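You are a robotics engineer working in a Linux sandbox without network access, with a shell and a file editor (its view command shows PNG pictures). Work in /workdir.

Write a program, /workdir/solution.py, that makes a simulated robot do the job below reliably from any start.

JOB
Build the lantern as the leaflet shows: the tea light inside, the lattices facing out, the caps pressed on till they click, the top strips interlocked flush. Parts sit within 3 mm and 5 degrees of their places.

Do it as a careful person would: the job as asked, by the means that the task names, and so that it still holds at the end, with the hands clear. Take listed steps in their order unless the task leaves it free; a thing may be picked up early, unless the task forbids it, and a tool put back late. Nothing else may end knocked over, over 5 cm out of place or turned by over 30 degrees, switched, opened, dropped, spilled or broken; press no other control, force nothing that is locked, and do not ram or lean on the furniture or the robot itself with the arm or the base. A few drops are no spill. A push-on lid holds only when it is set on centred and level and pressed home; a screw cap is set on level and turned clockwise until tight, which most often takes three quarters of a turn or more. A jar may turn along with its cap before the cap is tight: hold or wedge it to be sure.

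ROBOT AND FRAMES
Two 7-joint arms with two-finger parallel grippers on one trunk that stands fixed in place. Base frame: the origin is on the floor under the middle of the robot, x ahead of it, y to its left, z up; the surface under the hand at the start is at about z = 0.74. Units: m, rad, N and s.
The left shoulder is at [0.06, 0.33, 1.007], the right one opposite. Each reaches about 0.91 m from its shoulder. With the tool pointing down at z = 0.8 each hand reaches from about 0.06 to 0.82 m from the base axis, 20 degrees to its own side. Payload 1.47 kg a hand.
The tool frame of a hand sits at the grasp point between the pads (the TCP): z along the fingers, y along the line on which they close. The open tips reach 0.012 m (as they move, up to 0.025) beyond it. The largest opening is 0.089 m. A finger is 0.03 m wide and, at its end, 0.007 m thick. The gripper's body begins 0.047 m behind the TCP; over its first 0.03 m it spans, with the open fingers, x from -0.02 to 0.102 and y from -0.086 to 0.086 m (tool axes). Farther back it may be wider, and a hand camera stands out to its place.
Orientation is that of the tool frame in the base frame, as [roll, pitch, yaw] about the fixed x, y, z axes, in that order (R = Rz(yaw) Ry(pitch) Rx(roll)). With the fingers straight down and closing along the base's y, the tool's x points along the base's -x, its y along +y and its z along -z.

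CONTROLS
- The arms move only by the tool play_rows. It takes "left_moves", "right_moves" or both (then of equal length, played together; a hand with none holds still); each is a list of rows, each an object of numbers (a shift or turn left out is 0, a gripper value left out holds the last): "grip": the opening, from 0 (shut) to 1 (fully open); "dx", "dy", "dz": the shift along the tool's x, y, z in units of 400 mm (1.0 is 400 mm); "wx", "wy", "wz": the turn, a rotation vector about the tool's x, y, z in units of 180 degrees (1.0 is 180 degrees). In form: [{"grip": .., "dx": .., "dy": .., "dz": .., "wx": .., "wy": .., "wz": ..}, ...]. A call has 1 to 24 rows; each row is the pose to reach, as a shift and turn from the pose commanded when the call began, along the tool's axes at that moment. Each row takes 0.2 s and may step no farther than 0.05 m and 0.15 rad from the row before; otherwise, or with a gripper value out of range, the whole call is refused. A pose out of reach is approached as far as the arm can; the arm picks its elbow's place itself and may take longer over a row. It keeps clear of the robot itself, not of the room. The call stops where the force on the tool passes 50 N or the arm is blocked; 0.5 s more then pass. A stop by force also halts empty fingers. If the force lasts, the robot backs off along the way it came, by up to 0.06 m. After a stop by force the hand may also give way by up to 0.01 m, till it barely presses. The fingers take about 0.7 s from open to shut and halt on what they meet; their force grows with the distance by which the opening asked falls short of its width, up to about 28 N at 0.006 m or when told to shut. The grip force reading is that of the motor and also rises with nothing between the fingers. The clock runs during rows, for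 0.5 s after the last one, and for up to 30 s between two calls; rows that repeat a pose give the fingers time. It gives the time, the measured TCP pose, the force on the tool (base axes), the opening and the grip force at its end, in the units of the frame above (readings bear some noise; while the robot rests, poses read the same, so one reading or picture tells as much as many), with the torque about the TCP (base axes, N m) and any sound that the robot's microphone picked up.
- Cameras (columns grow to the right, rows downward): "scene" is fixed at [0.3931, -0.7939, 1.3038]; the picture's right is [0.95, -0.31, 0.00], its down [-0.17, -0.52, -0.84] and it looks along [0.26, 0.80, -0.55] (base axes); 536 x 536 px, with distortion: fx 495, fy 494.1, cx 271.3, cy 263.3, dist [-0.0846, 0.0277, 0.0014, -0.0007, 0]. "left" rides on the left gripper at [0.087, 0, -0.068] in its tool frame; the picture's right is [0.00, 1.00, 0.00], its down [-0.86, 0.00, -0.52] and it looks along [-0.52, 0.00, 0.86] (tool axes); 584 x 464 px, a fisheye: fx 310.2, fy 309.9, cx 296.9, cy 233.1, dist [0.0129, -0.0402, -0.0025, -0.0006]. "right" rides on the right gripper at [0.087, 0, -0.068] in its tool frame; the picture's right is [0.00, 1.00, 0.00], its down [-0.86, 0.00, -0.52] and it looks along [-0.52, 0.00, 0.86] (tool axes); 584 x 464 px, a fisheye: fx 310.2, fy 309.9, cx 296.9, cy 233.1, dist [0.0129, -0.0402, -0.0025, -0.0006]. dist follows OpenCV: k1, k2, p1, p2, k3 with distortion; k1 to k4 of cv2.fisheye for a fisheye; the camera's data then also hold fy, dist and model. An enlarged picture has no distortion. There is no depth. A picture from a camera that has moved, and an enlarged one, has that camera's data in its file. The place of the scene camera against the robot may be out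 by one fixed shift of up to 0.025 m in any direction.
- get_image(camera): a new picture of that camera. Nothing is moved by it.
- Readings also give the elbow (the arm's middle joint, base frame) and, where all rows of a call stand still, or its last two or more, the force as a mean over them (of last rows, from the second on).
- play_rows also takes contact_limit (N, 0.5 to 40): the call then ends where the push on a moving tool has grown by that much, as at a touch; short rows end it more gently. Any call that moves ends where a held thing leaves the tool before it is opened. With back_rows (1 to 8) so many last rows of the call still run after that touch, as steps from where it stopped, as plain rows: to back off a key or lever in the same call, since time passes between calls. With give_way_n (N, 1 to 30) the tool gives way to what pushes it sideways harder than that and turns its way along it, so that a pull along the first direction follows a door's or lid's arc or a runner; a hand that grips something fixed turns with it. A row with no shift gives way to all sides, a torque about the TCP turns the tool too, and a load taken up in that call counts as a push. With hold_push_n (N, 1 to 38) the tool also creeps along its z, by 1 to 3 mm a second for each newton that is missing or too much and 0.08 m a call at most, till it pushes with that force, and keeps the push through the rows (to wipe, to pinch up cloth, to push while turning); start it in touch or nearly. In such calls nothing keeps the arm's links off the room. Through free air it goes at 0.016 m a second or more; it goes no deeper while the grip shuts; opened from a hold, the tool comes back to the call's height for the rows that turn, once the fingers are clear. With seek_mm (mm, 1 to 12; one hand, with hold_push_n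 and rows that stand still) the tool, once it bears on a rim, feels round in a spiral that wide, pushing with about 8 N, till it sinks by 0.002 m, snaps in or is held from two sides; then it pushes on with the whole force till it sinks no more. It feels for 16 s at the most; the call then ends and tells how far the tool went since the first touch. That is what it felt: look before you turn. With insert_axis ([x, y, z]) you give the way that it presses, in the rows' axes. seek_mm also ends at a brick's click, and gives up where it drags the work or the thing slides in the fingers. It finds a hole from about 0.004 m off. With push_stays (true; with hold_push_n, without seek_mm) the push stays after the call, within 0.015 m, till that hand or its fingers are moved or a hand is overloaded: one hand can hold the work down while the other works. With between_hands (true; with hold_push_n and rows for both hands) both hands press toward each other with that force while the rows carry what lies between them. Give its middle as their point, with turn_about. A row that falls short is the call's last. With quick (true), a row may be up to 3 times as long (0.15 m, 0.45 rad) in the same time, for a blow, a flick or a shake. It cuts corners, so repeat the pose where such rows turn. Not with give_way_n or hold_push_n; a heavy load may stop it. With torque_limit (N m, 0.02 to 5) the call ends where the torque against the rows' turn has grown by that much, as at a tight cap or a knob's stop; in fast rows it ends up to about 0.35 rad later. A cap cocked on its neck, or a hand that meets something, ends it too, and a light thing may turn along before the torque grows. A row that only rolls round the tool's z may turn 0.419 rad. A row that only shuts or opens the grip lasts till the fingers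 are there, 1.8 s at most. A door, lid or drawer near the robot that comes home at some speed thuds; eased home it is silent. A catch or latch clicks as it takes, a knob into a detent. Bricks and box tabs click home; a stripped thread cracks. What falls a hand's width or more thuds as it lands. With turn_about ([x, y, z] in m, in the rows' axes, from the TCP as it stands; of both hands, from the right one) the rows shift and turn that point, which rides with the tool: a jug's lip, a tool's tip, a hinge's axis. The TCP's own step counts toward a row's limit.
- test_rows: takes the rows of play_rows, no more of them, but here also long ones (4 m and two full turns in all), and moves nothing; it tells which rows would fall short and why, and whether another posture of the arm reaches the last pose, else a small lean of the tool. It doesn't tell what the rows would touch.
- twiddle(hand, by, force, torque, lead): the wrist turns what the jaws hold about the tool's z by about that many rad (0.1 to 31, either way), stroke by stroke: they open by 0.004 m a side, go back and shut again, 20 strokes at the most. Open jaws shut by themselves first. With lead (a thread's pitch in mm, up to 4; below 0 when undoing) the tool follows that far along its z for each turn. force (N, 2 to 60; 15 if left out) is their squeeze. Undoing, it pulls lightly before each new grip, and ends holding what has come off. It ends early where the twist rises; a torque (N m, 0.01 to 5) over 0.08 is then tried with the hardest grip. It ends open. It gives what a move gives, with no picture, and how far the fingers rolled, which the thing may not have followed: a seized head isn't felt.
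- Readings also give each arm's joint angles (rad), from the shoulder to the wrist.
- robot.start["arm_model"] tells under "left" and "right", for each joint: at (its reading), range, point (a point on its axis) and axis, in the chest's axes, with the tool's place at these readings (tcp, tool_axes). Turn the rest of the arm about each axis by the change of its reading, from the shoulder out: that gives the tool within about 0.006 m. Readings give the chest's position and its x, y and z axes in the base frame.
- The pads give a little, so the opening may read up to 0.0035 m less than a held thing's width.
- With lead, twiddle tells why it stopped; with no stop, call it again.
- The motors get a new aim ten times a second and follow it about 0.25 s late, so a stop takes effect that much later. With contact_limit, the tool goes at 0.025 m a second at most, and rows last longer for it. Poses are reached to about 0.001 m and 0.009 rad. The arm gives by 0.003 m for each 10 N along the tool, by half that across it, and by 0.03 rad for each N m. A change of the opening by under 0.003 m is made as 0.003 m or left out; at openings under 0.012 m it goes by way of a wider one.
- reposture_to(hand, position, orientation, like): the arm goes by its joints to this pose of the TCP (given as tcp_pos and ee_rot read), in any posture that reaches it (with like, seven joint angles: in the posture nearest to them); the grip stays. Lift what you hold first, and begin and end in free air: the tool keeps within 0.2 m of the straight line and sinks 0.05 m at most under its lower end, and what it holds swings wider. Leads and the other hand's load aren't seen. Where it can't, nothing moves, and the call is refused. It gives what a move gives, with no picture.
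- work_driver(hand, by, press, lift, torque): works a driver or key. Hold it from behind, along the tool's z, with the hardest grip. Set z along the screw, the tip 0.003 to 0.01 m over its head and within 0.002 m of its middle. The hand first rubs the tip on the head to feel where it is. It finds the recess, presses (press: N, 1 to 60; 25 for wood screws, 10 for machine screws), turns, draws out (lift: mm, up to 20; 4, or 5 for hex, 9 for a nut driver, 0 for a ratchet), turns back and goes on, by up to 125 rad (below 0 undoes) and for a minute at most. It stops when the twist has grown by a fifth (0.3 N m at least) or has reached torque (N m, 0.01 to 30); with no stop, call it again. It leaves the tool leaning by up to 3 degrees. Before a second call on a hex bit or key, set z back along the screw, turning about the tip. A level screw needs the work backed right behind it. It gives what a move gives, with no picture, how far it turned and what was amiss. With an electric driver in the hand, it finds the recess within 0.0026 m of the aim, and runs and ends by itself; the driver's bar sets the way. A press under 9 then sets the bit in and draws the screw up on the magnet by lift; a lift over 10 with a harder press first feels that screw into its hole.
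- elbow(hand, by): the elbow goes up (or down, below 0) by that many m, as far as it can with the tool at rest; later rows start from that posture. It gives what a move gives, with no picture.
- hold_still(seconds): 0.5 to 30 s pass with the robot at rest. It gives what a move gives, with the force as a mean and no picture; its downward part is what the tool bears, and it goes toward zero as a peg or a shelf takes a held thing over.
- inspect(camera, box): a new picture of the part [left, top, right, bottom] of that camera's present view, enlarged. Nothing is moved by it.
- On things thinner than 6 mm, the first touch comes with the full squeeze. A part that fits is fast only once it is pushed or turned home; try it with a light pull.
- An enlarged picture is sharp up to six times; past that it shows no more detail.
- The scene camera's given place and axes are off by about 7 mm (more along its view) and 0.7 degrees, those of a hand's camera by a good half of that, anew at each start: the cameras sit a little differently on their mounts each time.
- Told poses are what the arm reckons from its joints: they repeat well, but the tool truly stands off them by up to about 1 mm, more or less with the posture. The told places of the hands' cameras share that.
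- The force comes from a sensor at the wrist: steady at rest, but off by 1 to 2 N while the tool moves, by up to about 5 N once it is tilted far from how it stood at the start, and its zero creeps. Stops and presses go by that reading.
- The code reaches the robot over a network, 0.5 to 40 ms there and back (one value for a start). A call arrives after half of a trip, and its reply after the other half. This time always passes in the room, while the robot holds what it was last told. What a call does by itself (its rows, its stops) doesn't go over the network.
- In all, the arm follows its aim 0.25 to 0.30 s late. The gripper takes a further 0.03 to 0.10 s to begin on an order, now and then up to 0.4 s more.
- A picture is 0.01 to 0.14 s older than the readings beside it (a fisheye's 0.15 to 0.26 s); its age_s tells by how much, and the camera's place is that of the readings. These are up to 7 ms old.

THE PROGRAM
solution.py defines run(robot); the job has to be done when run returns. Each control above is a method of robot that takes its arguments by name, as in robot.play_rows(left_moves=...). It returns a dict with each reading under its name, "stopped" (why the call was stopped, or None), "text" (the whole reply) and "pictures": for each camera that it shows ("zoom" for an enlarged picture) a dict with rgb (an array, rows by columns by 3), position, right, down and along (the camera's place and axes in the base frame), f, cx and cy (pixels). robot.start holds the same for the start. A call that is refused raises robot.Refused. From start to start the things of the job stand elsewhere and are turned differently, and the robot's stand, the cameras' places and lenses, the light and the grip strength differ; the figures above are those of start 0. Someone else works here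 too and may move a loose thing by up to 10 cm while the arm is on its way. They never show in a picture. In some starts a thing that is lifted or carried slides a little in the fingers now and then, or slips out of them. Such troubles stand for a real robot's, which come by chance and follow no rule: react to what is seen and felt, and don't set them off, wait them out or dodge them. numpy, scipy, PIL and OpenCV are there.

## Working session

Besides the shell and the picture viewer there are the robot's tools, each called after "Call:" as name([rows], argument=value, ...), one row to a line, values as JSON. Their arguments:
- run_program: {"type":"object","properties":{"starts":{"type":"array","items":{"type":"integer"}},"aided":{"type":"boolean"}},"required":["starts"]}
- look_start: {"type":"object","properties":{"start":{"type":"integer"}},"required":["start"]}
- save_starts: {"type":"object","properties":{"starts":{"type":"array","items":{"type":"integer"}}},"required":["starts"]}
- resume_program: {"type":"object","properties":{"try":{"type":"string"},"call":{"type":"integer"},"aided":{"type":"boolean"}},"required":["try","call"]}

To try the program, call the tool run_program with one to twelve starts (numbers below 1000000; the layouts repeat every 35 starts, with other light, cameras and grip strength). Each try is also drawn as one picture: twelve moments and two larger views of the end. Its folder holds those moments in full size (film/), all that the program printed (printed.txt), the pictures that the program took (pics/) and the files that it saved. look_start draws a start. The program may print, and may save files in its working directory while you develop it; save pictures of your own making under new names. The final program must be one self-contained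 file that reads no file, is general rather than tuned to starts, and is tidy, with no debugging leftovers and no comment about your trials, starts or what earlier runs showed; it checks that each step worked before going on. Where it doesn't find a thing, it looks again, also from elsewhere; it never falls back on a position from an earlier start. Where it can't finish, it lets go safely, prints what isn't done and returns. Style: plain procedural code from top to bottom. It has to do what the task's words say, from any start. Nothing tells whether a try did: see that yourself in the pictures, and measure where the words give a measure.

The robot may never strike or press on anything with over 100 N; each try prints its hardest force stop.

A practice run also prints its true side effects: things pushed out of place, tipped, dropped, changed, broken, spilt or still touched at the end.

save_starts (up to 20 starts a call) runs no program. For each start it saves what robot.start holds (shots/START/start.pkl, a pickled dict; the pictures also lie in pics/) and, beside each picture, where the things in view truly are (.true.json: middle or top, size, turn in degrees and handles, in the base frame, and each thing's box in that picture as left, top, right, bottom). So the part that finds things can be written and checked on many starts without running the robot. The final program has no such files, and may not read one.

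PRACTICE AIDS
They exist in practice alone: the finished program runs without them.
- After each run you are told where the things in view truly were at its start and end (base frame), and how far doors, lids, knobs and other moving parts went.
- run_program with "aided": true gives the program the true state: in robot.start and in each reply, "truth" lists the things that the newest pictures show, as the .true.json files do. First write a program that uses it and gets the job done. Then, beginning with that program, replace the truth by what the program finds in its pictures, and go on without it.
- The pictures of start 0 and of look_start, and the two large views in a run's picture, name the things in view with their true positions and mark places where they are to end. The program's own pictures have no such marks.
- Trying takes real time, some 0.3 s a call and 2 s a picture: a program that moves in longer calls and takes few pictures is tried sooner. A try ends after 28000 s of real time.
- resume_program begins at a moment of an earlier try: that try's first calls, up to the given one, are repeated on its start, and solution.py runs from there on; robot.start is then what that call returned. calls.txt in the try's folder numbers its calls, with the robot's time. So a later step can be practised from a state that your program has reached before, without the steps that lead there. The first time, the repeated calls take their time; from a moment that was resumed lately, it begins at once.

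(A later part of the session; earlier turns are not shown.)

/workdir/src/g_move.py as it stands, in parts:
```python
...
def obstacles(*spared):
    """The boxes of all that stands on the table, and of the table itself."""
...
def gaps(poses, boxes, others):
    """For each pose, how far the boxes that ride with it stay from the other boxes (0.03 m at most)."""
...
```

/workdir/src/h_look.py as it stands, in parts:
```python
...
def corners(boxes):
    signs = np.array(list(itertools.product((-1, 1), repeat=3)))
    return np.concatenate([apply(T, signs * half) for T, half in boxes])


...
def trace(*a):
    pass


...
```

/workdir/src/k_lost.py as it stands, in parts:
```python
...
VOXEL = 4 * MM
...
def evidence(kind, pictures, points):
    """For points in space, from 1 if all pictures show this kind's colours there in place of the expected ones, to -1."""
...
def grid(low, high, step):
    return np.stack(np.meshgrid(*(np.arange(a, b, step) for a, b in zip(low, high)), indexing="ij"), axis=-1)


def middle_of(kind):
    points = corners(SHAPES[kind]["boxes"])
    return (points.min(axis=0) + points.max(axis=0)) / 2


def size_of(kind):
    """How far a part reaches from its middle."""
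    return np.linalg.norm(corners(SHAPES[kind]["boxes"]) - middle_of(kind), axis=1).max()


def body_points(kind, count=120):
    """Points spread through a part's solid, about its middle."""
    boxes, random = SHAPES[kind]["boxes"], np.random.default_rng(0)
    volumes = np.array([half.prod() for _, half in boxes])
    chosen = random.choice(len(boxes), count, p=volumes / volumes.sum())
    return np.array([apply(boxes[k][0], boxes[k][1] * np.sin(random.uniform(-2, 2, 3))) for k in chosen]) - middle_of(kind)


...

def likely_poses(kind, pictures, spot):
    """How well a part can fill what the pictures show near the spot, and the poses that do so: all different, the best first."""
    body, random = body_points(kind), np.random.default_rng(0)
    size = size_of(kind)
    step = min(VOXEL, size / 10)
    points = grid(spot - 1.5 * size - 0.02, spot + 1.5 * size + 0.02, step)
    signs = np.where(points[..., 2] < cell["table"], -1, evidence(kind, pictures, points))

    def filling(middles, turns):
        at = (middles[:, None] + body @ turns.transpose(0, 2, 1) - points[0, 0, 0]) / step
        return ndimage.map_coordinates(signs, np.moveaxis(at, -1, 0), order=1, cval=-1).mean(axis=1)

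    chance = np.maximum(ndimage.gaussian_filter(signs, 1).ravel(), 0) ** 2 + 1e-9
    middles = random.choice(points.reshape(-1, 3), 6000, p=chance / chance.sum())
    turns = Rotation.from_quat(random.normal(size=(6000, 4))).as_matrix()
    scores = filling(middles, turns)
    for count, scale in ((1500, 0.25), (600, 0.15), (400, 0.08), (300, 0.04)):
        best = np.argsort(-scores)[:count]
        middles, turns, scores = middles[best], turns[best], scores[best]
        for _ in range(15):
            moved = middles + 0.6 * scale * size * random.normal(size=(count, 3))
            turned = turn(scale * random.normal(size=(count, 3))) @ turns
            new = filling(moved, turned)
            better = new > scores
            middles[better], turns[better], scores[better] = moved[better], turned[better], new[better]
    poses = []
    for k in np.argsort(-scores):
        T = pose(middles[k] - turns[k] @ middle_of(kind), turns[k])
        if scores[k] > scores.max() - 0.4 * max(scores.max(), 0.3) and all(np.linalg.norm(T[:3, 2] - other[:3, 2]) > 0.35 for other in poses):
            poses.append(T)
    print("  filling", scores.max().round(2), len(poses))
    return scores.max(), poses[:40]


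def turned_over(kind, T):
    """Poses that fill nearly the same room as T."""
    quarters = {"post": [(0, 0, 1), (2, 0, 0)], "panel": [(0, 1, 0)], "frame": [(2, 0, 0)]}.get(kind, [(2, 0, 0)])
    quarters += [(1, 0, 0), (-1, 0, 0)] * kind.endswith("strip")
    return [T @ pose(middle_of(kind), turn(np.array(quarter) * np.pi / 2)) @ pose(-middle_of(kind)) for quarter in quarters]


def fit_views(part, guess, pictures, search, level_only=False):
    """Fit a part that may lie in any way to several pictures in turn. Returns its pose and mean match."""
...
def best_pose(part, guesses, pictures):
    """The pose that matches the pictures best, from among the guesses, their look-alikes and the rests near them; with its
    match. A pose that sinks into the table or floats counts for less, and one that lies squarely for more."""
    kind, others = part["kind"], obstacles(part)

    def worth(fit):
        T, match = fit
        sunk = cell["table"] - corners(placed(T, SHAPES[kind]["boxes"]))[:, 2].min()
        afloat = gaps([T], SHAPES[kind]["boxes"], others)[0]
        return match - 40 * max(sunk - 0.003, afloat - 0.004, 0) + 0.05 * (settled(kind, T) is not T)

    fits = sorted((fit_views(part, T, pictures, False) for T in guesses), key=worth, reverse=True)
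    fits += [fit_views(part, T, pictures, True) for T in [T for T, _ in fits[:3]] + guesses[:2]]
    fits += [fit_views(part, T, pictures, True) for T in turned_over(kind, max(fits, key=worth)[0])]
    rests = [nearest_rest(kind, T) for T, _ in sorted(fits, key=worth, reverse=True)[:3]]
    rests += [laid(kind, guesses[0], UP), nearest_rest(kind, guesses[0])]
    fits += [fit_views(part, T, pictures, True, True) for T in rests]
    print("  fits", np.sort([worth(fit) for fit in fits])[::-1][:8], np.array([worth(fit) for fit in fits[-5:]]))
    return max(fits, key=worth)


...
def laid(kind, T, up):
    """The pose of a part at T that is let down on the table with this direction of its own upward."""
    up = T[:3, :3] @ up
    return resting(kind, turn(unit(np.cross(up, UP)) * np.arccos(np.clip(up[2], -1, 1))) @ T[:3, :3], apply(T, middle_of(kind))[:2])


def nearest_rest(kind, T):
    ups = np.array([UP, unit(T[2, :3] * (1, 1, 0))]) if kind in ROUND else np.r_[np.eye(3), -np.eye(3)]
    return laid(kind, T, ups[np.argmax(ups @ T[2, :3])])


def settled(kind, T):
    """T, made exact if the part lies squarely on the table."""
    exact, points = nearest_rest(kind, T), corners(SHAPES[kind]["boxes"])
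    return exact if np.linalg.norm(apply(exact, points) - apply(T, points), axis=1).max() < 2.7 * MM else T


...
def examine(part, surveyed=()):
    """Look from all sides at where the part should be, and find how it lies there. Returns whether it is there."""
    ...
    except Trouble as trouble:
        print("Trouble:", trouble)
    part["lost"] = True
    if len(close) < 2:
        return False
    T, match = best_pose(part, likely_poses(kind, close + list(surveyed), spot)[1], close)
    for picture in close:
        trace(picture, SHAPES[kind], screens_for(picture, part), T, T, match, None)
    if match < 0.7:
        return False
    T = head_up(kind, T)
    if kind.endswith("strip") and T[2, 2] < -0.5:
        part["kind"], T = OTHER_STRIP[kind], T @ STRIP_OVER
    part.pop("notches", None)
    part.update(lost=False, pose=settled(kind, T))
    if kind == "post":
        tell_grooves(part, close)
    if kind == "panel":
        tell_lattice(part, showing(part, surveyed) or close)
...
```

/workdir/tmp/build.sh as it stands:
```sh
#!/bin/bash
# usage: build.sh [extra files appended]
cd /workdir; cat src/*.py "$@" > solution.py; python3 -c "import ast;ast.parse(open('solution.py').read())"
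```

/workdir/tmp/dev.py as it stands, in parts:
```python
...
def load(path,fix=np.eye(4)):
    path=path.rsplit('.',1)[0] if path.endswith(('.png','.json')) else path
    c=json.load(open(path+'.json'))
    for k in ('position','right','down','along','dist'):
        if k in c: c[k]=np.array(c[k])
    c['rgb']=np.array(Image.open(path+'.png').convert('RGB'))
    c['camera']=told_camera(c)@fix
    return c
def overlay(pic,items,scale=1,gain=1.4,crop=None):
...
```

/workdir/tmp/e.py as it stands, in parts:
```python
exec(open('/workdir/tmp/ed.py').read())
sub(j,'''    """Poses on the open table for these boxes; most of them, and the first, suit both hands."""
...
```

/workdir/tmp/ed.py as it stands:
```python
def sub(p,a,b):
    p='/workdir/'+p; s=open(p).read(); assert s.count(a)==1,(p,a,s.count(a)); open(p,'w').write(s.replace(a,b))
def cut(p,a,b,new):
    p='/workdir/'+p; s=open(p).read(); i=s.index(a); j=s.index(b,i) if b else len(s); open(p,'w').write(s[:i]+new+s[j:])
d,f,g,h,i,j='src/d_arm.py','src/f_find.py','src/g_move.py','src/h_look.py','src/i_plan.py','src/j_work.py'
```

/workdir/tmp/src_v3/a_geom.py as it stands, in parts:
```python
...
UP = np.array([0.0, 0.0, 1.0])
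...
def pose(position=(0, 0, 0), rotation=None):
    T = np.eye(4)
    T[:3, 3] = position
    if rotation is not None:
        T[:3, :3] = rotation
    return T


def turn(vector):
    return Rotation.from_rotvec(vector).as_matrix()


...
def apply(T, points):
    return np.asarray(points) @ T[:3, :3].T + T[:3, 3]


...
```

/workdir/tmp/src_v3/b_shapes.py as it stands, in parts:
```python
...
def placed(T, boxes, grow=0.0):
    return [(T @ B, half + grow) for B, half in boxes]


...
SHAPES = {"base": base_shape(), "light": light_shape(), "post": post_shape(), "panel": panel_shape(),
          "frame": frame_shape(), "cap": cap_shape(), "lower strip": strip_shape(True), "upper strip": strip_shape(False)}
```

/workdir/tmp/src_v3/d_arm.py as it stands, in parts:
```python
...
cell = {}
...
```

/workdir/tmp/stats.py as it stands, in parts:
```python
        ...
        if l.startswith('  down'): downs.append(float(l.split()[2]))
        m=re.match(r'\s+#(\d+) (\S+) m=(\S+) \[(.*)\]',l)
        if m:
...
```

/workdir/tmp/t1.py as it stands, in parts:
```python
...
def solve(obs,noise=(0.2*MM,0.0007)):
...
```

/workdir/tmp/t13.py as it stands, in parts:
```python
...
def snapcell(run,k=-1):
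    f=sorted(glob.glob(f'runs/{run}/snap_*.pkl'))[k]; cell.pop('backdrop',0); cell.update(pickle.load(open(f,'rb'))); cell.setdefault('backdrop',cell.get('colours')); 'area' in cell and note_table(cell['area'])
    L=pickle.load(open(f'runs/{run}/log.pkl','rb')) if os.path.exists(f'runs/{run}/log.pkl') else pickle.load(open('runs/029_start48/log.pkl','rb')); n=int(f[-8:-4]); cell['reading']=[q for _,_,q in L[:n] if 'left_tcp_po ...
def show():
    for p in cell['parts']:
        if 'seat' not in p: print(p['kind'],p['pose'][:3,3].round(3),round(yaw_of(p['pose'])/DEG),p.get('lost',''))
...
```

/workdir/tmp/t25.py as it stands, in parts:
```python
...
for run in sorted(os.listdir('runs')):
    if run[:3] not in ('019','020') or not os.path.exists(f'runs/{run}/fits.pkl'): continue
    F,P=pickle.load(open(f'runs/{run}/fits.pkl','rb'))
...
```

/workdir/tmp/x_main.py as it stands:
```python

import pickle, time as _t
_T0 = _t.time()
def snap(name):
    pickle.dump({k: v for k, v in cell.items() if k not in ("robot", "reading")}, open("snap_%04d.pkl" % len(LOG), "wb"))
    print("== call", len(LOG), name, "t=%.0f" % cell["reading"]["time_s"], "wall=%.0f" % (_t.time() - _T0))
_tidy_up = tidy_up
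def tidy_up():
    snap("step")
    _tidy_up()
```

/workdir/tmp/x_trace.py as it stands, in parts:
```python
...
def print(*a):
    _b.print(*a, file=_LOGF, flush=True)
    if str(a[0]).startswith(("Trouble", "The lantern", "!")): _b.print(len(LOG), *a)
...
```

View /workdir/tmp/m.png

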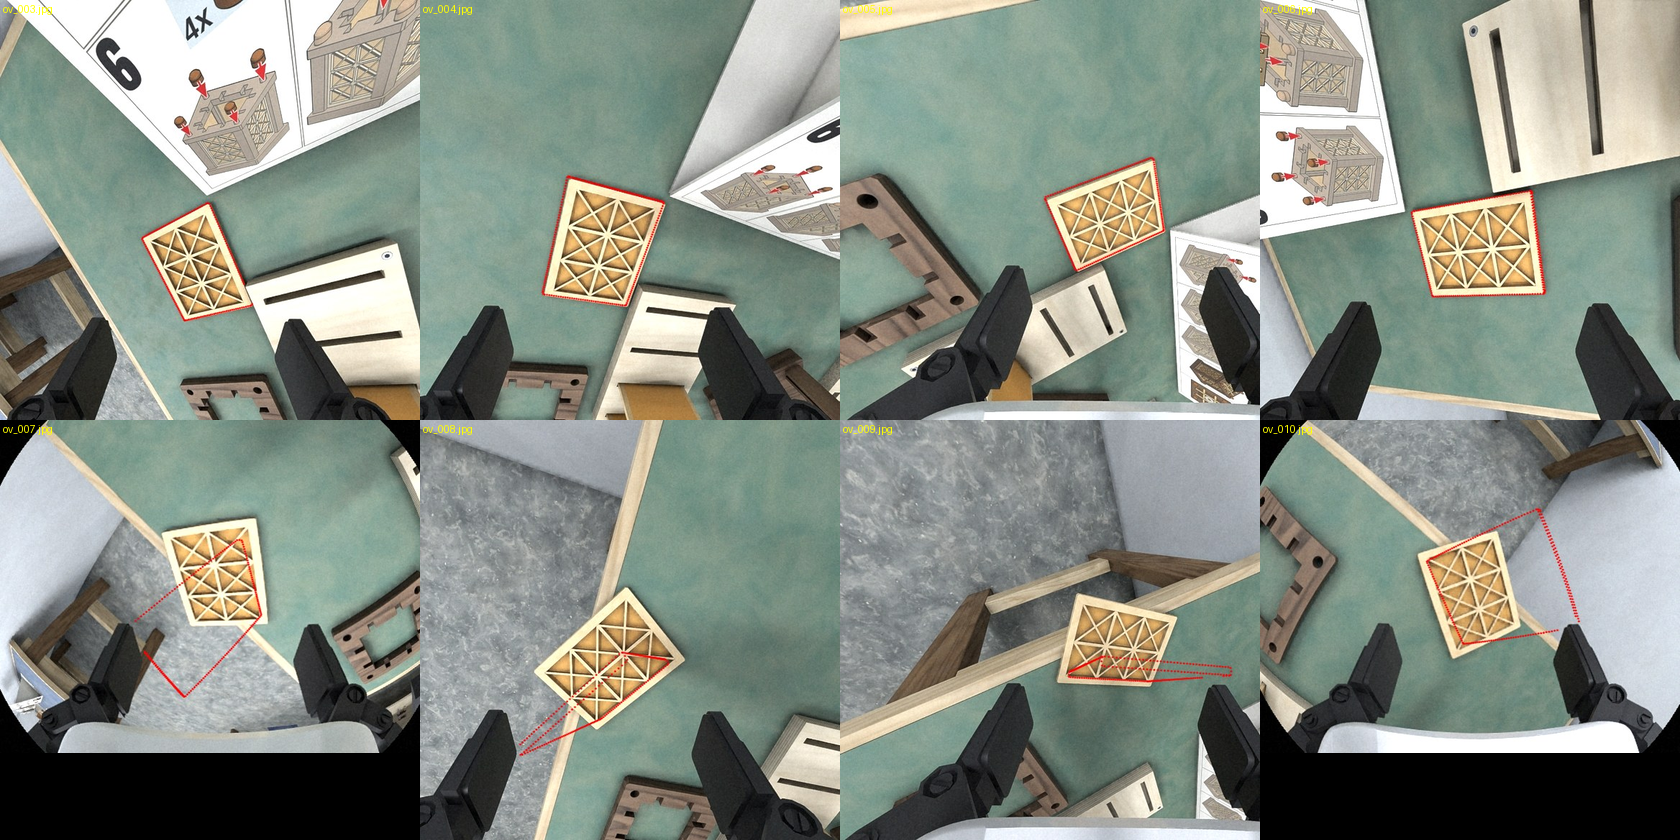

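```bash
cd /workdir && cat tmp/t30.py tmp/t13.py tmp/x_trace.py tmp/x_log.py tmp/x_resume.py; python3 - <<'E'
import pickle
L=pickle.load(open('runs/031_start48/log.pkl','rb'))
for k in (16,17,18,30,31,32,33,34): print(k, L[k-1][2].get('time_s'), L[k-1][2]['stopped'])
E
```

```text
exec(open('tmp/t13.py').read())
def with_screens(ps):
    for p in ps:
        hand='left' if np.allclose(p['cx'],cell['lens']['left']['cx']) else 'right'
        p['screens']=finger_screens(told_camera(p)@inverse(cell['mount'][p['hand']]),FULL_OPENING)
    return ps
def surv(run,first):
    snapcell(run,1); fs=[f for f in sorted(glob.glob(f'runs/{run}/pics/*.png')) if f.endswith(('left.png','right.png')) and not os.path.basename(f).startswith('000')]
    fs=fs[:16] if first else fs[-16:]; out=[]
    for f in fs:
        hand='left' if 'left' in os.path.basename(f) else 'right'
        p=load(f,cell['camera_fix'][hand]); p['hand']=hand; out.append(p)
    return with_screens(out)
if __name__=='__main__':
  ims=[]
  for run in sys.argv[1:]:
    t=time.time(); P0=surv(run,True); col=learn_colours(P0); print('learn',time.time()-t)
    P1=surv(run,False); snapcell(run,-1); cell['colours']=col
    for part in [p for p in cell['parts'] if p.get('lost')]:
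        t=time.time(); spots=likely_spots(part,P1); print(run,part['kind'],'spots',time.time()-t)
        t=time.time(); G=likely_poses(part['kind'],P1,spots[0]); print('poses',time.time()-t)
        near3=showing(dict(part,pose=G[0]),P1)[:3]
        t=time.time(); T,m=best_pose(part,G,near3); print('fit',time.time()-t,m,apply(T,middle_of(part['kind'])).round(3).tolist(),T[:3,2])
        for p in near3:
            ims.append(cv2.resize(overlay(p,[(part['kind'],G[0]),(part['kind'],T)],3,1.2,40),(400,400)))
  Image.fromarray(np.vstack([np.hstack(ims[k:k+3]) for k in range(0,len(ims),3)])).save('tmp/m.png')
exec(open('tmp/dev.py').read())
import glob,sys
def snapcell(run,k=-1):
    f=sorted(glob.glob(f'runs/{run}/snap_*.pkl'))[k]; cell.pop('backdrop',0); cell.update(pickle.load(open(f,'rb'))); cell.setdefault('backdrop',cell.get('colours')); 'area' in cell and note_table(cell['area'])
    L=pickle.load(open(f'runs/{run}/log.pkl','rb')) if os.path.exists(f'runs/{run}/log.pkl') else pickle.load(open('runs/029_start48/log.pkl','rb')); n=int(f[-8:-4]); cell['reading']=[q for _,_,q in L[:n] if 'left_tcp_pos' in q][-1]; return L
def show():
    for p in cell['parts']:
        if 'seat' not in p: print(p['kind'],p['pose'][:3,3].round(3),round(yaw_of(p['pose'])/DEG),p.get('lost',''))
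def survey_of(run,first=True):
    """survey pictures of a run with the cameras fixed as in its first snapshot"""
    snapcell(run,1); fs=[f for f in sorted(glob.glob(f'runs/{run}/pics/*.png')) if f.endswith(('left.png','right.png')) and not os.path.basename(f).startswith('000')]
    fs=fs[:16] if first else fs[-16:]
    return [load(f,cell['camera_fix']['left' if 'left' in os.path.basename(f) else 'right']) for f in fs]
def topview(extra=(),S=900):
    im=np.zeros((int(0.8*S),int(1.3*S),3),np.uint8)
    def px(p): return np.round(np.c_[(0.75-p[:,1])*S,(1.0-p[:,0])*S]).astype(np.int32)
    g=map_points(0)[cell['area']][:,:2]; cv2.fillConvexPoly(im,cv2.convexHull(px(g)),(40,70,50))
    def draw(B,c): cv2.polylines(im,[cv2.convexHull(px(corners([B])))],True,c,1,cv2.LINE_AA)
    for B in cell['fixtures']: draw(B,(200,200,200))
    for p in cell['parts']:
        for B in solid(p): draw(B,(255,160,60) if 'seat' not in p else (120,160,255))
    for B,c in extra: draw(B,c)
    return im

from PIL import Image as _Image
_N = [0]
def trace(picture, form, screens, guess, T, match, pivot):
    kind = next((k for k, v in SHAPES.items() if v is form), "lantern")
    pv = guess if pivot is None else pivot
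    d = to_vector(inverse(pv) @ T @ inverse(guess) @ pv) / ([MM] * 3 + [DEG] * 3)
    if "n" not in picture:
        _N[0] += 1; picture["n"] = _N[0]; picture["k"] = 0
        picture["im"] = np.clip(picture["rgb"] * 1.3, 0, 255).astype(np.uint8)
    print("    #%d %s m=%.2f" % (picture["n"], kind.replace(" ", "_"), match), d)
    p, n, w = visible_edges(picture, form, T, screens)
    col = [(255, 0, 0), (0, 255, 255), (255, 255, 0), (255, 0, 255), (0, 255, 0)][picture["k"] % 5]; picture["k"] += 1
    for u in (project(picture, apply(T, p)) if len(p) else []):
        cv2.circle(picture["im"], (int(u[0] * 16), int(u[1] * 16)), 12, col, -1, cv2.LINE_AA, 4)
    _Image.fromarray(picture["im"]).save("ov_%03d.jpg" % picture["n"], quality=88)
    FITS.append(dict(n=picture["n"], kind=kind, guess=guess, T=T, match=match, pivot=pivot, screens=screens))
    if picture["n"] not in PICS:
        PICS[picture["n"]] = {k: v for k, v in picture.items() if k not in ("im", "edge_maps", "tints", "rgb")}
        PICS[picture["n"]]["png"] = cv2.imencode(".jpg", picture["rgb"], [cv2.IMWRITE_JPEG_QUALITY, 96])[1]
FITS, PICS = [], {}
import builtins as _b
_LOGF = open("trace.txt", "w")
def print(*a):
    _b.print(*a, file=_LOGF, flush=True)
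    if str(a[0]).startswith(("Trouble", "The lantern", "!")): _b.print(len(LOG), *a)
_run0 = run
def run(robot):
    import pickle
    try: _run0(robot)
    finally:
        pickle.dump((FITS, PICS), open("fits.pkl", "wb"))
        print("WALL", {k: round(v) for k, v in WALL.items()})

import pickle, time as _time
LOG, WALL = [], {}
class Spy:
    def __init__(self, robot): self._r = robot; self.start = robot.start; self.Refused = robot.Refused
    def __getattr__(self, name):
        def f(**a):
            t = _time.time(); r = getattr(self._r, name)(**a); WALL[name] = WALL.get(name, 0) + _time.time() - t
            q = {k: v for k, v in r.items() if k != 'pictures'}
            LOG.append((name, a, q)); return r
        return f
_run = run
def run(robot):
    np.set_printoptions(precision=2, suppress=True, linewidth=170)
    try: _run(Spy(robot))
    finally: pickle.dump(LOG, open('log.pkl', 'wb'))

def restore(robot, run, k=-1):
    import glob
    f = sorted(glob.glob("/workdir/runs/%s/snap_*.pkl" % run))[k] if k < 0 else "/workdir/runs/%s/snap_%04d.pkl" % (run, k)
    cell.update(pickle.load(open(f, "rb")))
    cell.update(robot=robot, reading=robot.start); cell.setdefault("backdrop", cell.get("colours")); note_table(cell["area"])
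    r = call("hold_still", seconds=0.5)
    for h in HANDS: cell["command"][h] = tool(h)
def say(*a): print("!", *a)
def F(h): return np.array(cell["reading"][h + "_contact_force"])
def true(name, near_xy, camera="scene"):
    r = call("get_image", camera=camera)
    c = [t for t in r["truth"] if name in t["name"]]
    t = min(c, key=lambda t: np.linalg.norm(np.array(t["centre"][:2]) - near_xy)); say(t["centre"], t["yaw"], t["tilt"], t["foot_top_z"]); return t
16 464.3 stopped in row 13 (left hand): the force on the tool changed by as much as was asked; the commanded pose now lies on the row's line, as far along as the tool got
17 466.6 None
18 468.7 stopped in row 5 (left hand): the force on the tool passed its limit at 50 N (the readings are from after the stop); the commanded pose is now the measured one
30 501.6 stopped in row 14 (left hand): the force on the tool changed by as much as was asked; the commanded pose now lies on the row's line, as far along as the tool got
31 503.9 None
32 506.4 None
33 509.2 None
34 511.7 None
```

```bash
cd /workdir && cp -r src tmp/src_v4 && python3 - <<'E'
exec(open('tmp/ed.py').read())
k='src/k_lost.py'
cut(k,'def likely_poses(','def turned_over(','''def likely_poses(kind, pictures, spot):
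    """How well a part can fill what the pictures show near the spot, and the poses that do so: different ones of any
    slant, the best first, and then the best for each way in which it can rest on the table."""
    body, size, random = body_points(kind), size_of(kind), np.random.default_rng(0)
    step = min(VOXEL, size / 10)
    points = grid(spot - 1.5 * size - 0.02, spot + 1.5 * size + 0.02, step)
    signs = np.where(points[..., 2] < cell["table"], -1, evidence(kind, pictures, points))

    def filling(middles, turns):
        at = (middles[:, None] + body @ turns.transpose(0, 2, 1) - points[0, 0, 0]) / step
        return ndimage.map_coordinates(signs, np.moveaxis(at, -1, 0), order=1, cval=-1).mean(axis=1)

    def climb(middles, turns, shifts, swings, counts):
        scores = filling(middles, turns)
        for count, scale in zip(counts, (0.25, 0.15, 0.08, 0.04)):
            best = np.argsort(-scores)[:count]
            middles, turns, scores = middles[best], turns[best], scores[best]
            for _ in range(15):
                moved = middles + 0.6 * scale * size * random.normal(size=(count, 3)) * shifts
                turned = turn(scale * random.normal(size=(count, 3)) * swings) @ turns
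                new = filling(moved, turned)
                better = new > scores
                middles[better], turns[better], scores[better] = moved[better], turned[better], new[better]
        return [(scores[k], pose(middles[k] - turns[k] @ middle_of(kind), turns[k])) for k in np.argsort(-scores)]

    chance = np.maximum(ndimage.gaussian_filter(signs, 1).ravel(), 0) ** 2 + 1e-9
    middles = random.choice(points.reshape(-1, 3), 6000, p=chance / chance.sum())
    turns = Rotation.from_quat(random.normal(size=(6000, 4))).as_matrix()
    slanted, poses = climb(middles, turns, 1, 1, (1500, 600, 400, 300)), []
    top = slanted[0][0]
    for score, T in slanted:
        if score > top - 0.4 * max(top, 0.3) and len(poses) < 40 and all(np.linalg.norm(T[:3, 2] - other[:3, 2]) > 0.35 for other in poses):
            poses.append(T)
    for up in [UP, (1, 0, 0)] + [(0, 1, 0)] * (kind == "panel" or kind.endswith("strip")):
        rest = laid(kind, np.eye(4), np.array(up))
        lying = np.c_[middles[:1000, :2], np.full(1000, apply(rest, middle_of(kind))[2])]
        poses.append(climb(lying, turn(UP * random.uniform(0, 7, (1000, 1))) @ rest[:3, :3], 1 - UP, UP, (100, 60, 30, 20))[0][1])
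    print("  filling", top.round(2), len(poses))
    return top, poses


''')
sub(k,'''    rests += [laid(kind, guesses[0], UP), nearest_rest(kind, guesses[0])]
    fits += [fit_views(part, T, pictures, True, True) for T in rests]
''','''    fits += [fit_views(part, T, pictures, True, True) for T in rests + [T for T in guesses[-3:] if settled(kind, T) is not T]]
    fits += [fit_views(part, T, pictures, True) for T in turned_over(kind, max(fits, key=worth)[0])]
''')
sub(k,'''    fits += [fit_views(part, T, pictures, True) for T in turned_over(kind, max(fits, key=worth)[0])]
    rests = [''','''    rests = [''')
E
sed -n '/^def best_pose/,/^def resting/p' src/k_lost.py
cat > tmp/t36.py <<'E'
# offline: redo the examine() fits of earlier runs
exec(open('tmp/t13.py').read())
import re, builtins
def cases(run):
    FITS,PICS=pickle.load(open(f'runs/{run}/fits.pkl','rb'))
    snaps=[int(f[-8:-4]) for f in sorted(glob.glob(f'runs/{run}/snap_*.pkl'))]; cur=None; at={}
    for line in open(f'runs/{run}/trace.txt'):
        m=re.match(r'== call (\d+)',line)
        if m: cur=int(m.group(1))
        m=re.match(r'\s+#(\d+)',line)
        if m: at[int(m.group(1))]=cur
    groups={}
    for f in FITS:
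        if f['guess'] is f['T'] and f['pivot'] is None: groups.setdefault(id(f['T']),[]).append(f)
    for g in groups.values():
        if len(g)<3: continue
        k=min(snaps.index(at[g[0]['n']])+1,len(snaps)-1)
        P=[dict(PICS[f['n']],rgb=cv2.imdecode(PICS[f['n']]['png'],1)) for f in g]
        yield k,g[0],P
if __name__=='__main__':
  for run in sys.argv[1:]:
    for k,f,P in cases(run):
        snapcell(run,k); kind=f['kind']; mid=apply(f['T'],middle_of(kind))
        A=sum(np.eye(3)-np.outer(p['camera'][:3,2],p['camera'][:3,2]) for p in P); b=sum((np.eye(3)-np.outer(p['camera'][:3,2],p['camera'][:3,2]))@p['camera'][:3,3] for p in P)
        spot=np.linalg.solve(A,b)
        c=[p for p in cell['parts'] if p['kind'].split()[-1]==kind.split()[-1] and 'seat' not in p]
        if not c: continue
        part=min(c,key=lambda p:np.linalg.norm(apply(p['pose'],middle_of(kind))-mid)); part['lost']=True; part['kind']=kind
        t=time.time(); pr=builtins.print; builtins.print=lambda *a,**k:None
        T,m=best_pose(part,likely_poses(kind,P,spot)[1],P); builtins.print=pr
        print(run,'#%d'%f['n'],kind,'old %.2f new %.2f'%(f['match'],m),'d=%.1f'%(1000*np.linalg.norm(apply(T,middle_of(kind))-mid)),f['T'][2,:3].round(2),T[2,:3].round(2),'%.0fs'%(time.time()-t),flush=True)
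E
bash tmp/build.sh; timeout 560 python3 tmp/t36.py 031_start48 029_start52 029_start39
```

```text
def best_pose(part, guesses, pictures):
    """The pose that matches the pictures best, from among the guesses, their look-alikes and the rests near them; with its
    match. A pose that sinks into the table or floats counts for less, and one that lies squarely for more."""
    kind, others = part["kind"], obstacles(part)

    def worth(fit):
        T, match = fit
        sunk = cell["table"] - corners(placed(T, SHAPES[kind]["boxes"]))[:, 2].min()
        afloat = gaps([T], SHAPES[kind]["boxes"], others)[0]
        return match - 40 * max(sunk - 0.003, afloat - 0.004, 0) + 0.05 * (settled(kind, T) is not T)

    fits = sorted((fit_views(part, T, pictures, False) for T in guesses), key=worth, reverse=True)
    fits += [fit_views(part, T, pictures, True) for T in [T for T, _ in fits[:3]] + guesses[:2]]
    rests = [nearest_rest(kind, T) for T, _ in sorted(fits, key=worth, reverse=True)[:3]]
    fits += [fit_views(part, T, pictures, True, True) for T in rests + [T for T in guesses[-3:] if settled(kind, T) is not T]]
    fits += [fit_views(part, T, pictures, True) for T in turned_over(kind, max(fits, key=worth)[0])]
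    print("  fits", np.sort([worth(fit) for fit in fits])[::-1][:8], np.array([worth(fit) for fit in fits[-5:]]))
    return max(fits, key=worth)


def resting(kind, rotation, at=(0, 0)):
031_start48 #3 panel old 1.00 new 1.00 d=0.0 [ 0.01 -1.   -0.  ] [-0.01  1.   -0.  ] 10s
031_start48 #7 panel old 0.57 new 1.00 d=59.4 [ 0.13 -0.55  0.82] [ 0. -1.  0.] 9s
031_start48 #11 panel old 1.00 new 1.00 d=0.0 [ 0.03 -1.   -0.01] [0.03 1.   0.01] 10s
031_start48 #15 lower strip old 0.13 new 0.42 d=117.7 [1. 0. 0.] [ 0.07 -0.98 -0.17] 6s
031_start48 #19 lower strip old 0.29 new 0.25 d=19.0 [-0.  0.  1.] [-0.01  0.    1.  ] 3s
031_start48 #23 lower strip old 0.98 new 0.98 d=0.0 [-0.01  0.01  1.  ] [-0.01  0.    1.  ] 8s
031_start48 #29 panel old 0.98 new 0.98 d=0.1 [-0. -0.  1.] [0. 0. 1.] 7s
029_start52 #12 lower strip old 0.79 new 0.79 d=0.3 [-0. -1. -0.] [ 0.  1. -0.] 11s
029_start52 #16 upper strip old 0.95 new 0.94 d=0.2 [-0. -1.  0.] [-0.    1.   -0.01] 9s
029_start52 #44 panel old 0.94 new 0.97 d=132.1 [-0.01  0.98  0.17] [0. 0. 1.] 6s
029_start52 #62 panel old 1.00 new 1.00 d=0.4 [ 0. -1. -0.] [-0.02 -1.    0.  ] 7s
029_start52 #66 panel old 1.00 new 1.00 d=0.0 [-0. -1. -0.] [-0. -1. -0.] 7s
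029_start52 #70 panel old 0.96 new 0.96 d=0.1 [-0.02  1.    0.01] [-0.02  1.    0.01] 6s
029_start52 #74 panel old 1.00 new 1.00 d=0.0 [-0.01 -1.   -0.01] [-0.01  1.    0.01] 8s
029_start52 #78 panel old 1.00 new 1.00 d=0.0 [-0. -1.  0.] [0. 1. 0.] 7s
029_start52 #82 panel old 1.00 new 1.00 d=0.0 [ 0.01 -1.    0.01] [-0.01  1.    0.01] 7s
029_start52 #86 panel old 1.00 new 1.00 d=0.0 [ 0. -1.  0.] [ 0.  1. -0.] 7s
029_start52 #90 panel old 1.00 new 1.00 d=0.0 [-0. -1.  0.] [ 0. -1. -0.] 8s
029_start52 #94 panel old 1.00 new 1.00 d=0.0 [-0.01 -1.   -0.  ] [-0.01 -1.   -0.  ] 7s
029_start52 #98 panel old 1.00 new 1.00 d=0.0 [-0.01  1.    0.  ] [ 0.01  1.   -0.  ] 7s
029_start52 #102 panel old 1.00 new 1.00 d=0.0 [-0.01 -1.   -0.  ] [ 0.01 -1.    0.  ] 8s
029_start52 #106 panel old 1.00 new 1.00 d=0.0 [ 0.01  1.   -0.  ] [-0.01 -1.   -0.  ] 7s
029_start52 #110 panel old 1.00 new 1.00 d=0.0 [ 0. -1.  0.] [ 0. -1.  0.] 7s
029_start52 #114 panel old 1.00 new 1.00 d=0.0 [ 0.  1. -0.] [ 0.  1. -0.] 7s
029_start52 #118 panel old 1.00 new 1.00 d=0.1 [-0.  1. -0.] [-0.01  1.    0.  ] 7s
029_start52 #122 panel old 1.00 new 1.00 d=0.1 [-0.01  1.   -0.  ] [0. 1. 0.] 8s
029_start52 #126 panel old 1.00 new 1.00 d=0.0 [-0.01  1.   -0.  ] [-0.01  1.   -0.  ] 8s
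029_start52 #130 panel old 1.00 new 1.00 d=0.0 [-0.  1. -0.] [-0.  1.  0.] 8s
029_start52 #134 panel old 1.00 new 1.00 d=0.0 [ 0. -1. -0.] [0. 1. 0.] 9s
029_start52 #138 panel old 1.00 new 1.00 d=0.0 [0. 1. 0.] [0. 1. 0.] 8s
029_start52 #142 panel old 1.00 new 1.00 d=0.0 [ 0. -1. -0.] [0. 1. 0.] 8s
029_start52 #146 panel old 1.00 new 1.00 d=0.0 [-0.    1.   -0.01] [-0.   -1.    0.01] 8s
029_start39 #7 light old 0.91 new 0.90 d=0.2 [ 0.78 -0.63 -0.04] [-0.58  0.82 -0.04] 7s
029_start39 #11 lower strip old 0.10 new 0.11 d=60.6 [ 1. -0.  0.] [ 0.01  0.01 -1.  ] 11s
029_start39 #15 lower strip old 0.08 new 0.10 d=55.4 [ 1. -0.  0.] [ 0.02  1.   -0.01] 8s
029_start39 #19 lower strip old 0.89 new 0.81 d=0.2 [-0.   -1.   -0.05] [-0.   -1.   -0.08] 11s
029_start39 #23 cap old 0.99 new 0.99 d=0.3 [ 0. -0.  1.] [0. 0. 1.] 6s
029_start39 #28 light old 1.00 new 1.00 d=0.0 [ 0.   -0.02  1.  ] [-0.   -0.02  1.  ] 9s
029_start39 #52 panel old 0.98 new 0.97 d=0.0 [-0.01 -0.98 -0.17] [-0.01  0.98  0.17] 6s
029_start39 #58 panel old 0.38 new 0.45 d=125.7 [-1. -0.  0.] [-0.81  0.59  0.01] 5s
029_start39 #62 panel old 0.97 new 0.97 d=1.0 [-0.   -0.09 -1.  ] [-0.01  0.1  -0.99] 6s
029_start39 #81 panel old 1.00 new 1.00 d=0.0 [ 0.21 -0.98  0.  ] [ 0.21  0.98 -0.  ] 7s
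029_start39 #85 panel old 1.00 new 1.00 d=0.0 [-0.01  1.   -0.  ] [-0.01  1.   -0.  ] 8s
029_start39 #89 panel old 0.99 new 0.99 d=0.0 [ 0. -1.  0.] [-0.  1.  0.] 9s
029_start39 #93 panel old 1.00 new 0.99 d=0.0 [0. 1. 0.] [0. 1. 0.] 8s
029_start39 #97 panel old 0.99 new 0.99 d=0.0 [-0. -1.  0.] [0. 1. 0.] 8s
029_start39 #101 panel old 0.99 new 0.99 d=0.0 [-0. -1.  0.] [0. 1. 0.] 8s
029_start39 #105 panel old 1.00 new 1.00 d=0.0 [-0.  1. -0.] [0. 1. 0.] 8s
029_start39 #109 panel old 0.99 new 0.99 d=0.0 [ 0. -1.  0.] [ 0.  1. -0.] 8s
029_start39 #113 panel old 0.99 new 0.99 d=0.0 [-0.  1. -0.] [-0.  1. -0.] 8s
029_start39 #117 panel old 1.00 new 1.00 d=0.0 [ 0. -1.  0.] [ 0. -1.  0.] 11s
029_start39 #121 panel old 1.00 new 1.00 d=0.0 [ 0. -1. -0.] [-0.  1. -0.] 10s
029_start39 #125 panel old 0.99 new 1.00 d=0.0 [ 0.01 -1.    0.  ] [-0.01  1.    0.  ] 10s
029_start39 #129 panel old 0.61 new 1.00 d=63.7 [ 0.02  0.47 -0.88] [ 0.  1. -0.] 9s
029_start39 #133 panel old 1.00 new 1.00 d=0.0 [-0. -1. -0.] [-0. -1. -0.] 8s
029_start39 #137 panel old 1.00 new 1.00 d=0.0 [-0. -1.  0.] [ 0. -1. -0.] 8s
029_start39 #141 panel old 1.00 new 1.00 d=0.0 [-0. -1.  0.] [-0.  1. -0.] 8s
029_start39 #145 panel old 1.00 new 1.00 d=0.0 [-0.  1. -0.] [-0.  1. -0.] 8s
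029_start39 #149 panel old 1.00 new 1.00 d=0.0 [-0. -1.  0.] [0. 1. 0.] 9s
029_start39 #153 panel old 1.00 new 1.00 d=0.0 [-0. -1.  0.] [0. 1. 0.] 8s
029_start39 #157 panel old 1.00 new 1.00 d=0.0 [-0. -1.  0.] [0. 1. 0.] 7s
029_start39 #161 panel old 1.00 new 1.00 d=0.0 [-0.01 -1.   -0.  ] [ 0.01 -1.    0.  ] 7s
```

```bash
cd /workdir && python3 - <<'E'
exec(open('tmp/ed.py').read())
k='src/k_lost.py'
cut(k,'def best_pose(','    fits = sorted(','''def best_pose(part, guesses, pictures):
    """The pose that matches the pictures best, from among the guesses, their look-alikes and the rests near them; with its
    worth. A pose counts for less if it sinks into the table, floats or is another part's, and for more if it lies squarely."""
    kind, others = part["kind"], obstacles(part)
    taken = [apply(other["pose"], middle_of(other["kind"])) for other in cell["parts"]
             if other is not part and not other.get("lost") and other["kind"].split()[-1] == kind.split()[-1]]

    def worth(fit):
        T, match = fit
        sunk = cell["table"] - corners(placed(T, SHAPES[kind]["boxes"]))[:, 2].min()
        afloat = gaps([T], SHAPES[kind]["boxes"], others)[0]
        twin = any(np.linalg.norm(apply(T, middle_of(kind)) - middle) < min(0.1 * size_of(kind) + 0.002, 0.006) for middle in taken)
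        return match - 40 * max(sunk - 0.003, afloat - 0.004, 0) - twin + 0.05 * (settled(kind, T) is not T)

''')
sub(k,'''    return max(fits, key=worth)


def resting''','''    best = max(fits, key=worth)
    return best[0], worth(best)


def resting''')
sub(k,'''    if match < 0.7:
        return False
    T = head_up''','''    if match < 0.72:
        return False
    T = head_up''')
E
bash tmp/build.sh; cat > tmp/t37.py <<'E'
exec(open('tmp/t36.py').read().split("if __name__")[0])
run,n=sys.argv[1],int(sys.argv[2])
for k,f,P in cases(run):
    if f['n']!=n: continue
    snapcell(run,k); kind=f['kind']; mid=apply(f['T'],middle_of(kind))
    A=sum(np.eye(3)-np.outer(p['camera'][:3,2],p['camera'][:3,2]) for p in P); b=sum((np.eye(3)-np.outer(p['camera'][:3,2],p['camera'][:3,2]))@p['camera'][:3,3] for p in P)
    spot=np.linalg.solve(A,b); show()
    c=[p for p in cell['parts'] if p['kind'].split()[-1]==kind.split()[-1] and 'seat' not in p]
    part=min(c,key=lambda p:np.linalg.norm(apply(p['pose'],middle_of(kind))-mid)); part['lost']=True; part['kind']=kind
    T,m=best_pose(part,likely_poses(kind,P,spot)[1],P); print(m,apply(T,middle_of(kind)),mid)
    Image.fromarray(np.hstack([cv2.resize(overlay(p,[(kind,f['T']),(kind,T)],1,1.2,40),(400,400)) for p in P])).save('tmp/m.png')
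E
timeout 200 python3 tmp/t37.py 029_start52 44
```

```text
panel [0.48 0.38 0.74] -90 
panel [0.54 0.38 0.74] -90 
panel [0.78 0.4  0.74] 100 False
base [0.46 0.18 0.74] -8 
frame [0.65 0.56 0.74] -28 
lower strip [ 0.53 -0.09  0.74] 95 False
upper strip [ 0.43 -0.19  0.74] 34 False
lower strip [ 0.58 -0.31  0.74] 59 
upper strip [ 0.69 -0.07  0.74] -75 
cap [0.64 0.1  0.74] 0 
cap [ 0.58 -0.21  0.74] 0 
cap [ 0.44 -0.25  0.74] 0 
cap [ 0.46 -0.04  0.74] 0 
  filling 0.3 8
  fits [1.02 1.02 1.02 0.97 0.97 0.94 0.94 0.93] [0.7  1.02 0.52 0.69 0.54]
1.0210655601213756 [0.6  0.38 0.81] [0.72 0.39 0.75]
```

View /workdir/tmp/m.png

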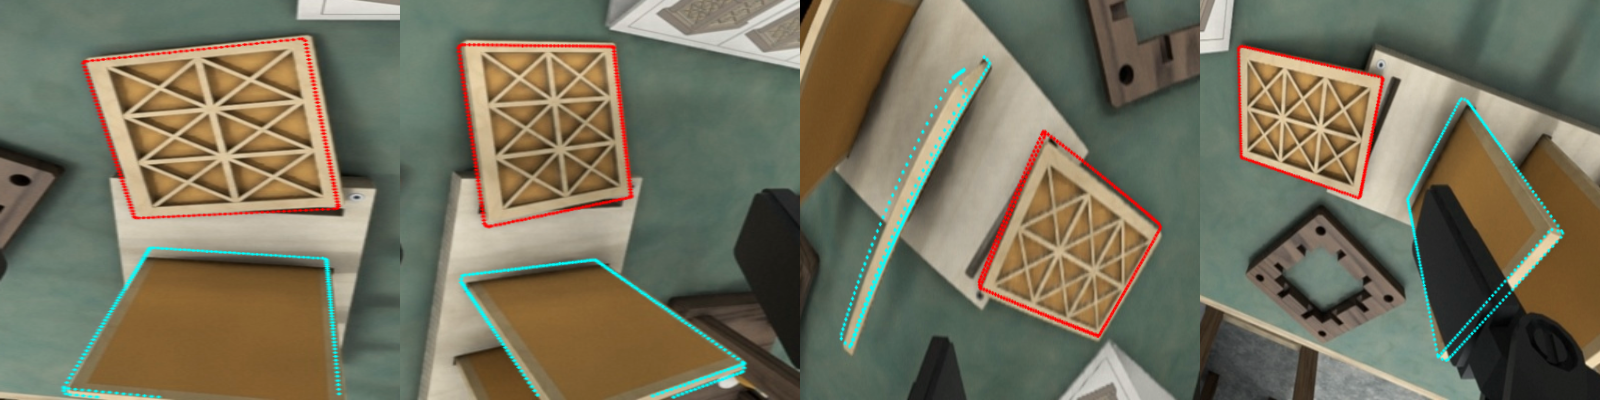

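```bash
cd /workdir && bash tmp/build.sh tmp/x_main.py tmp/x_drop.py tmp/x_trace.py tmp/x_log.py
```

```text
(no output)
```

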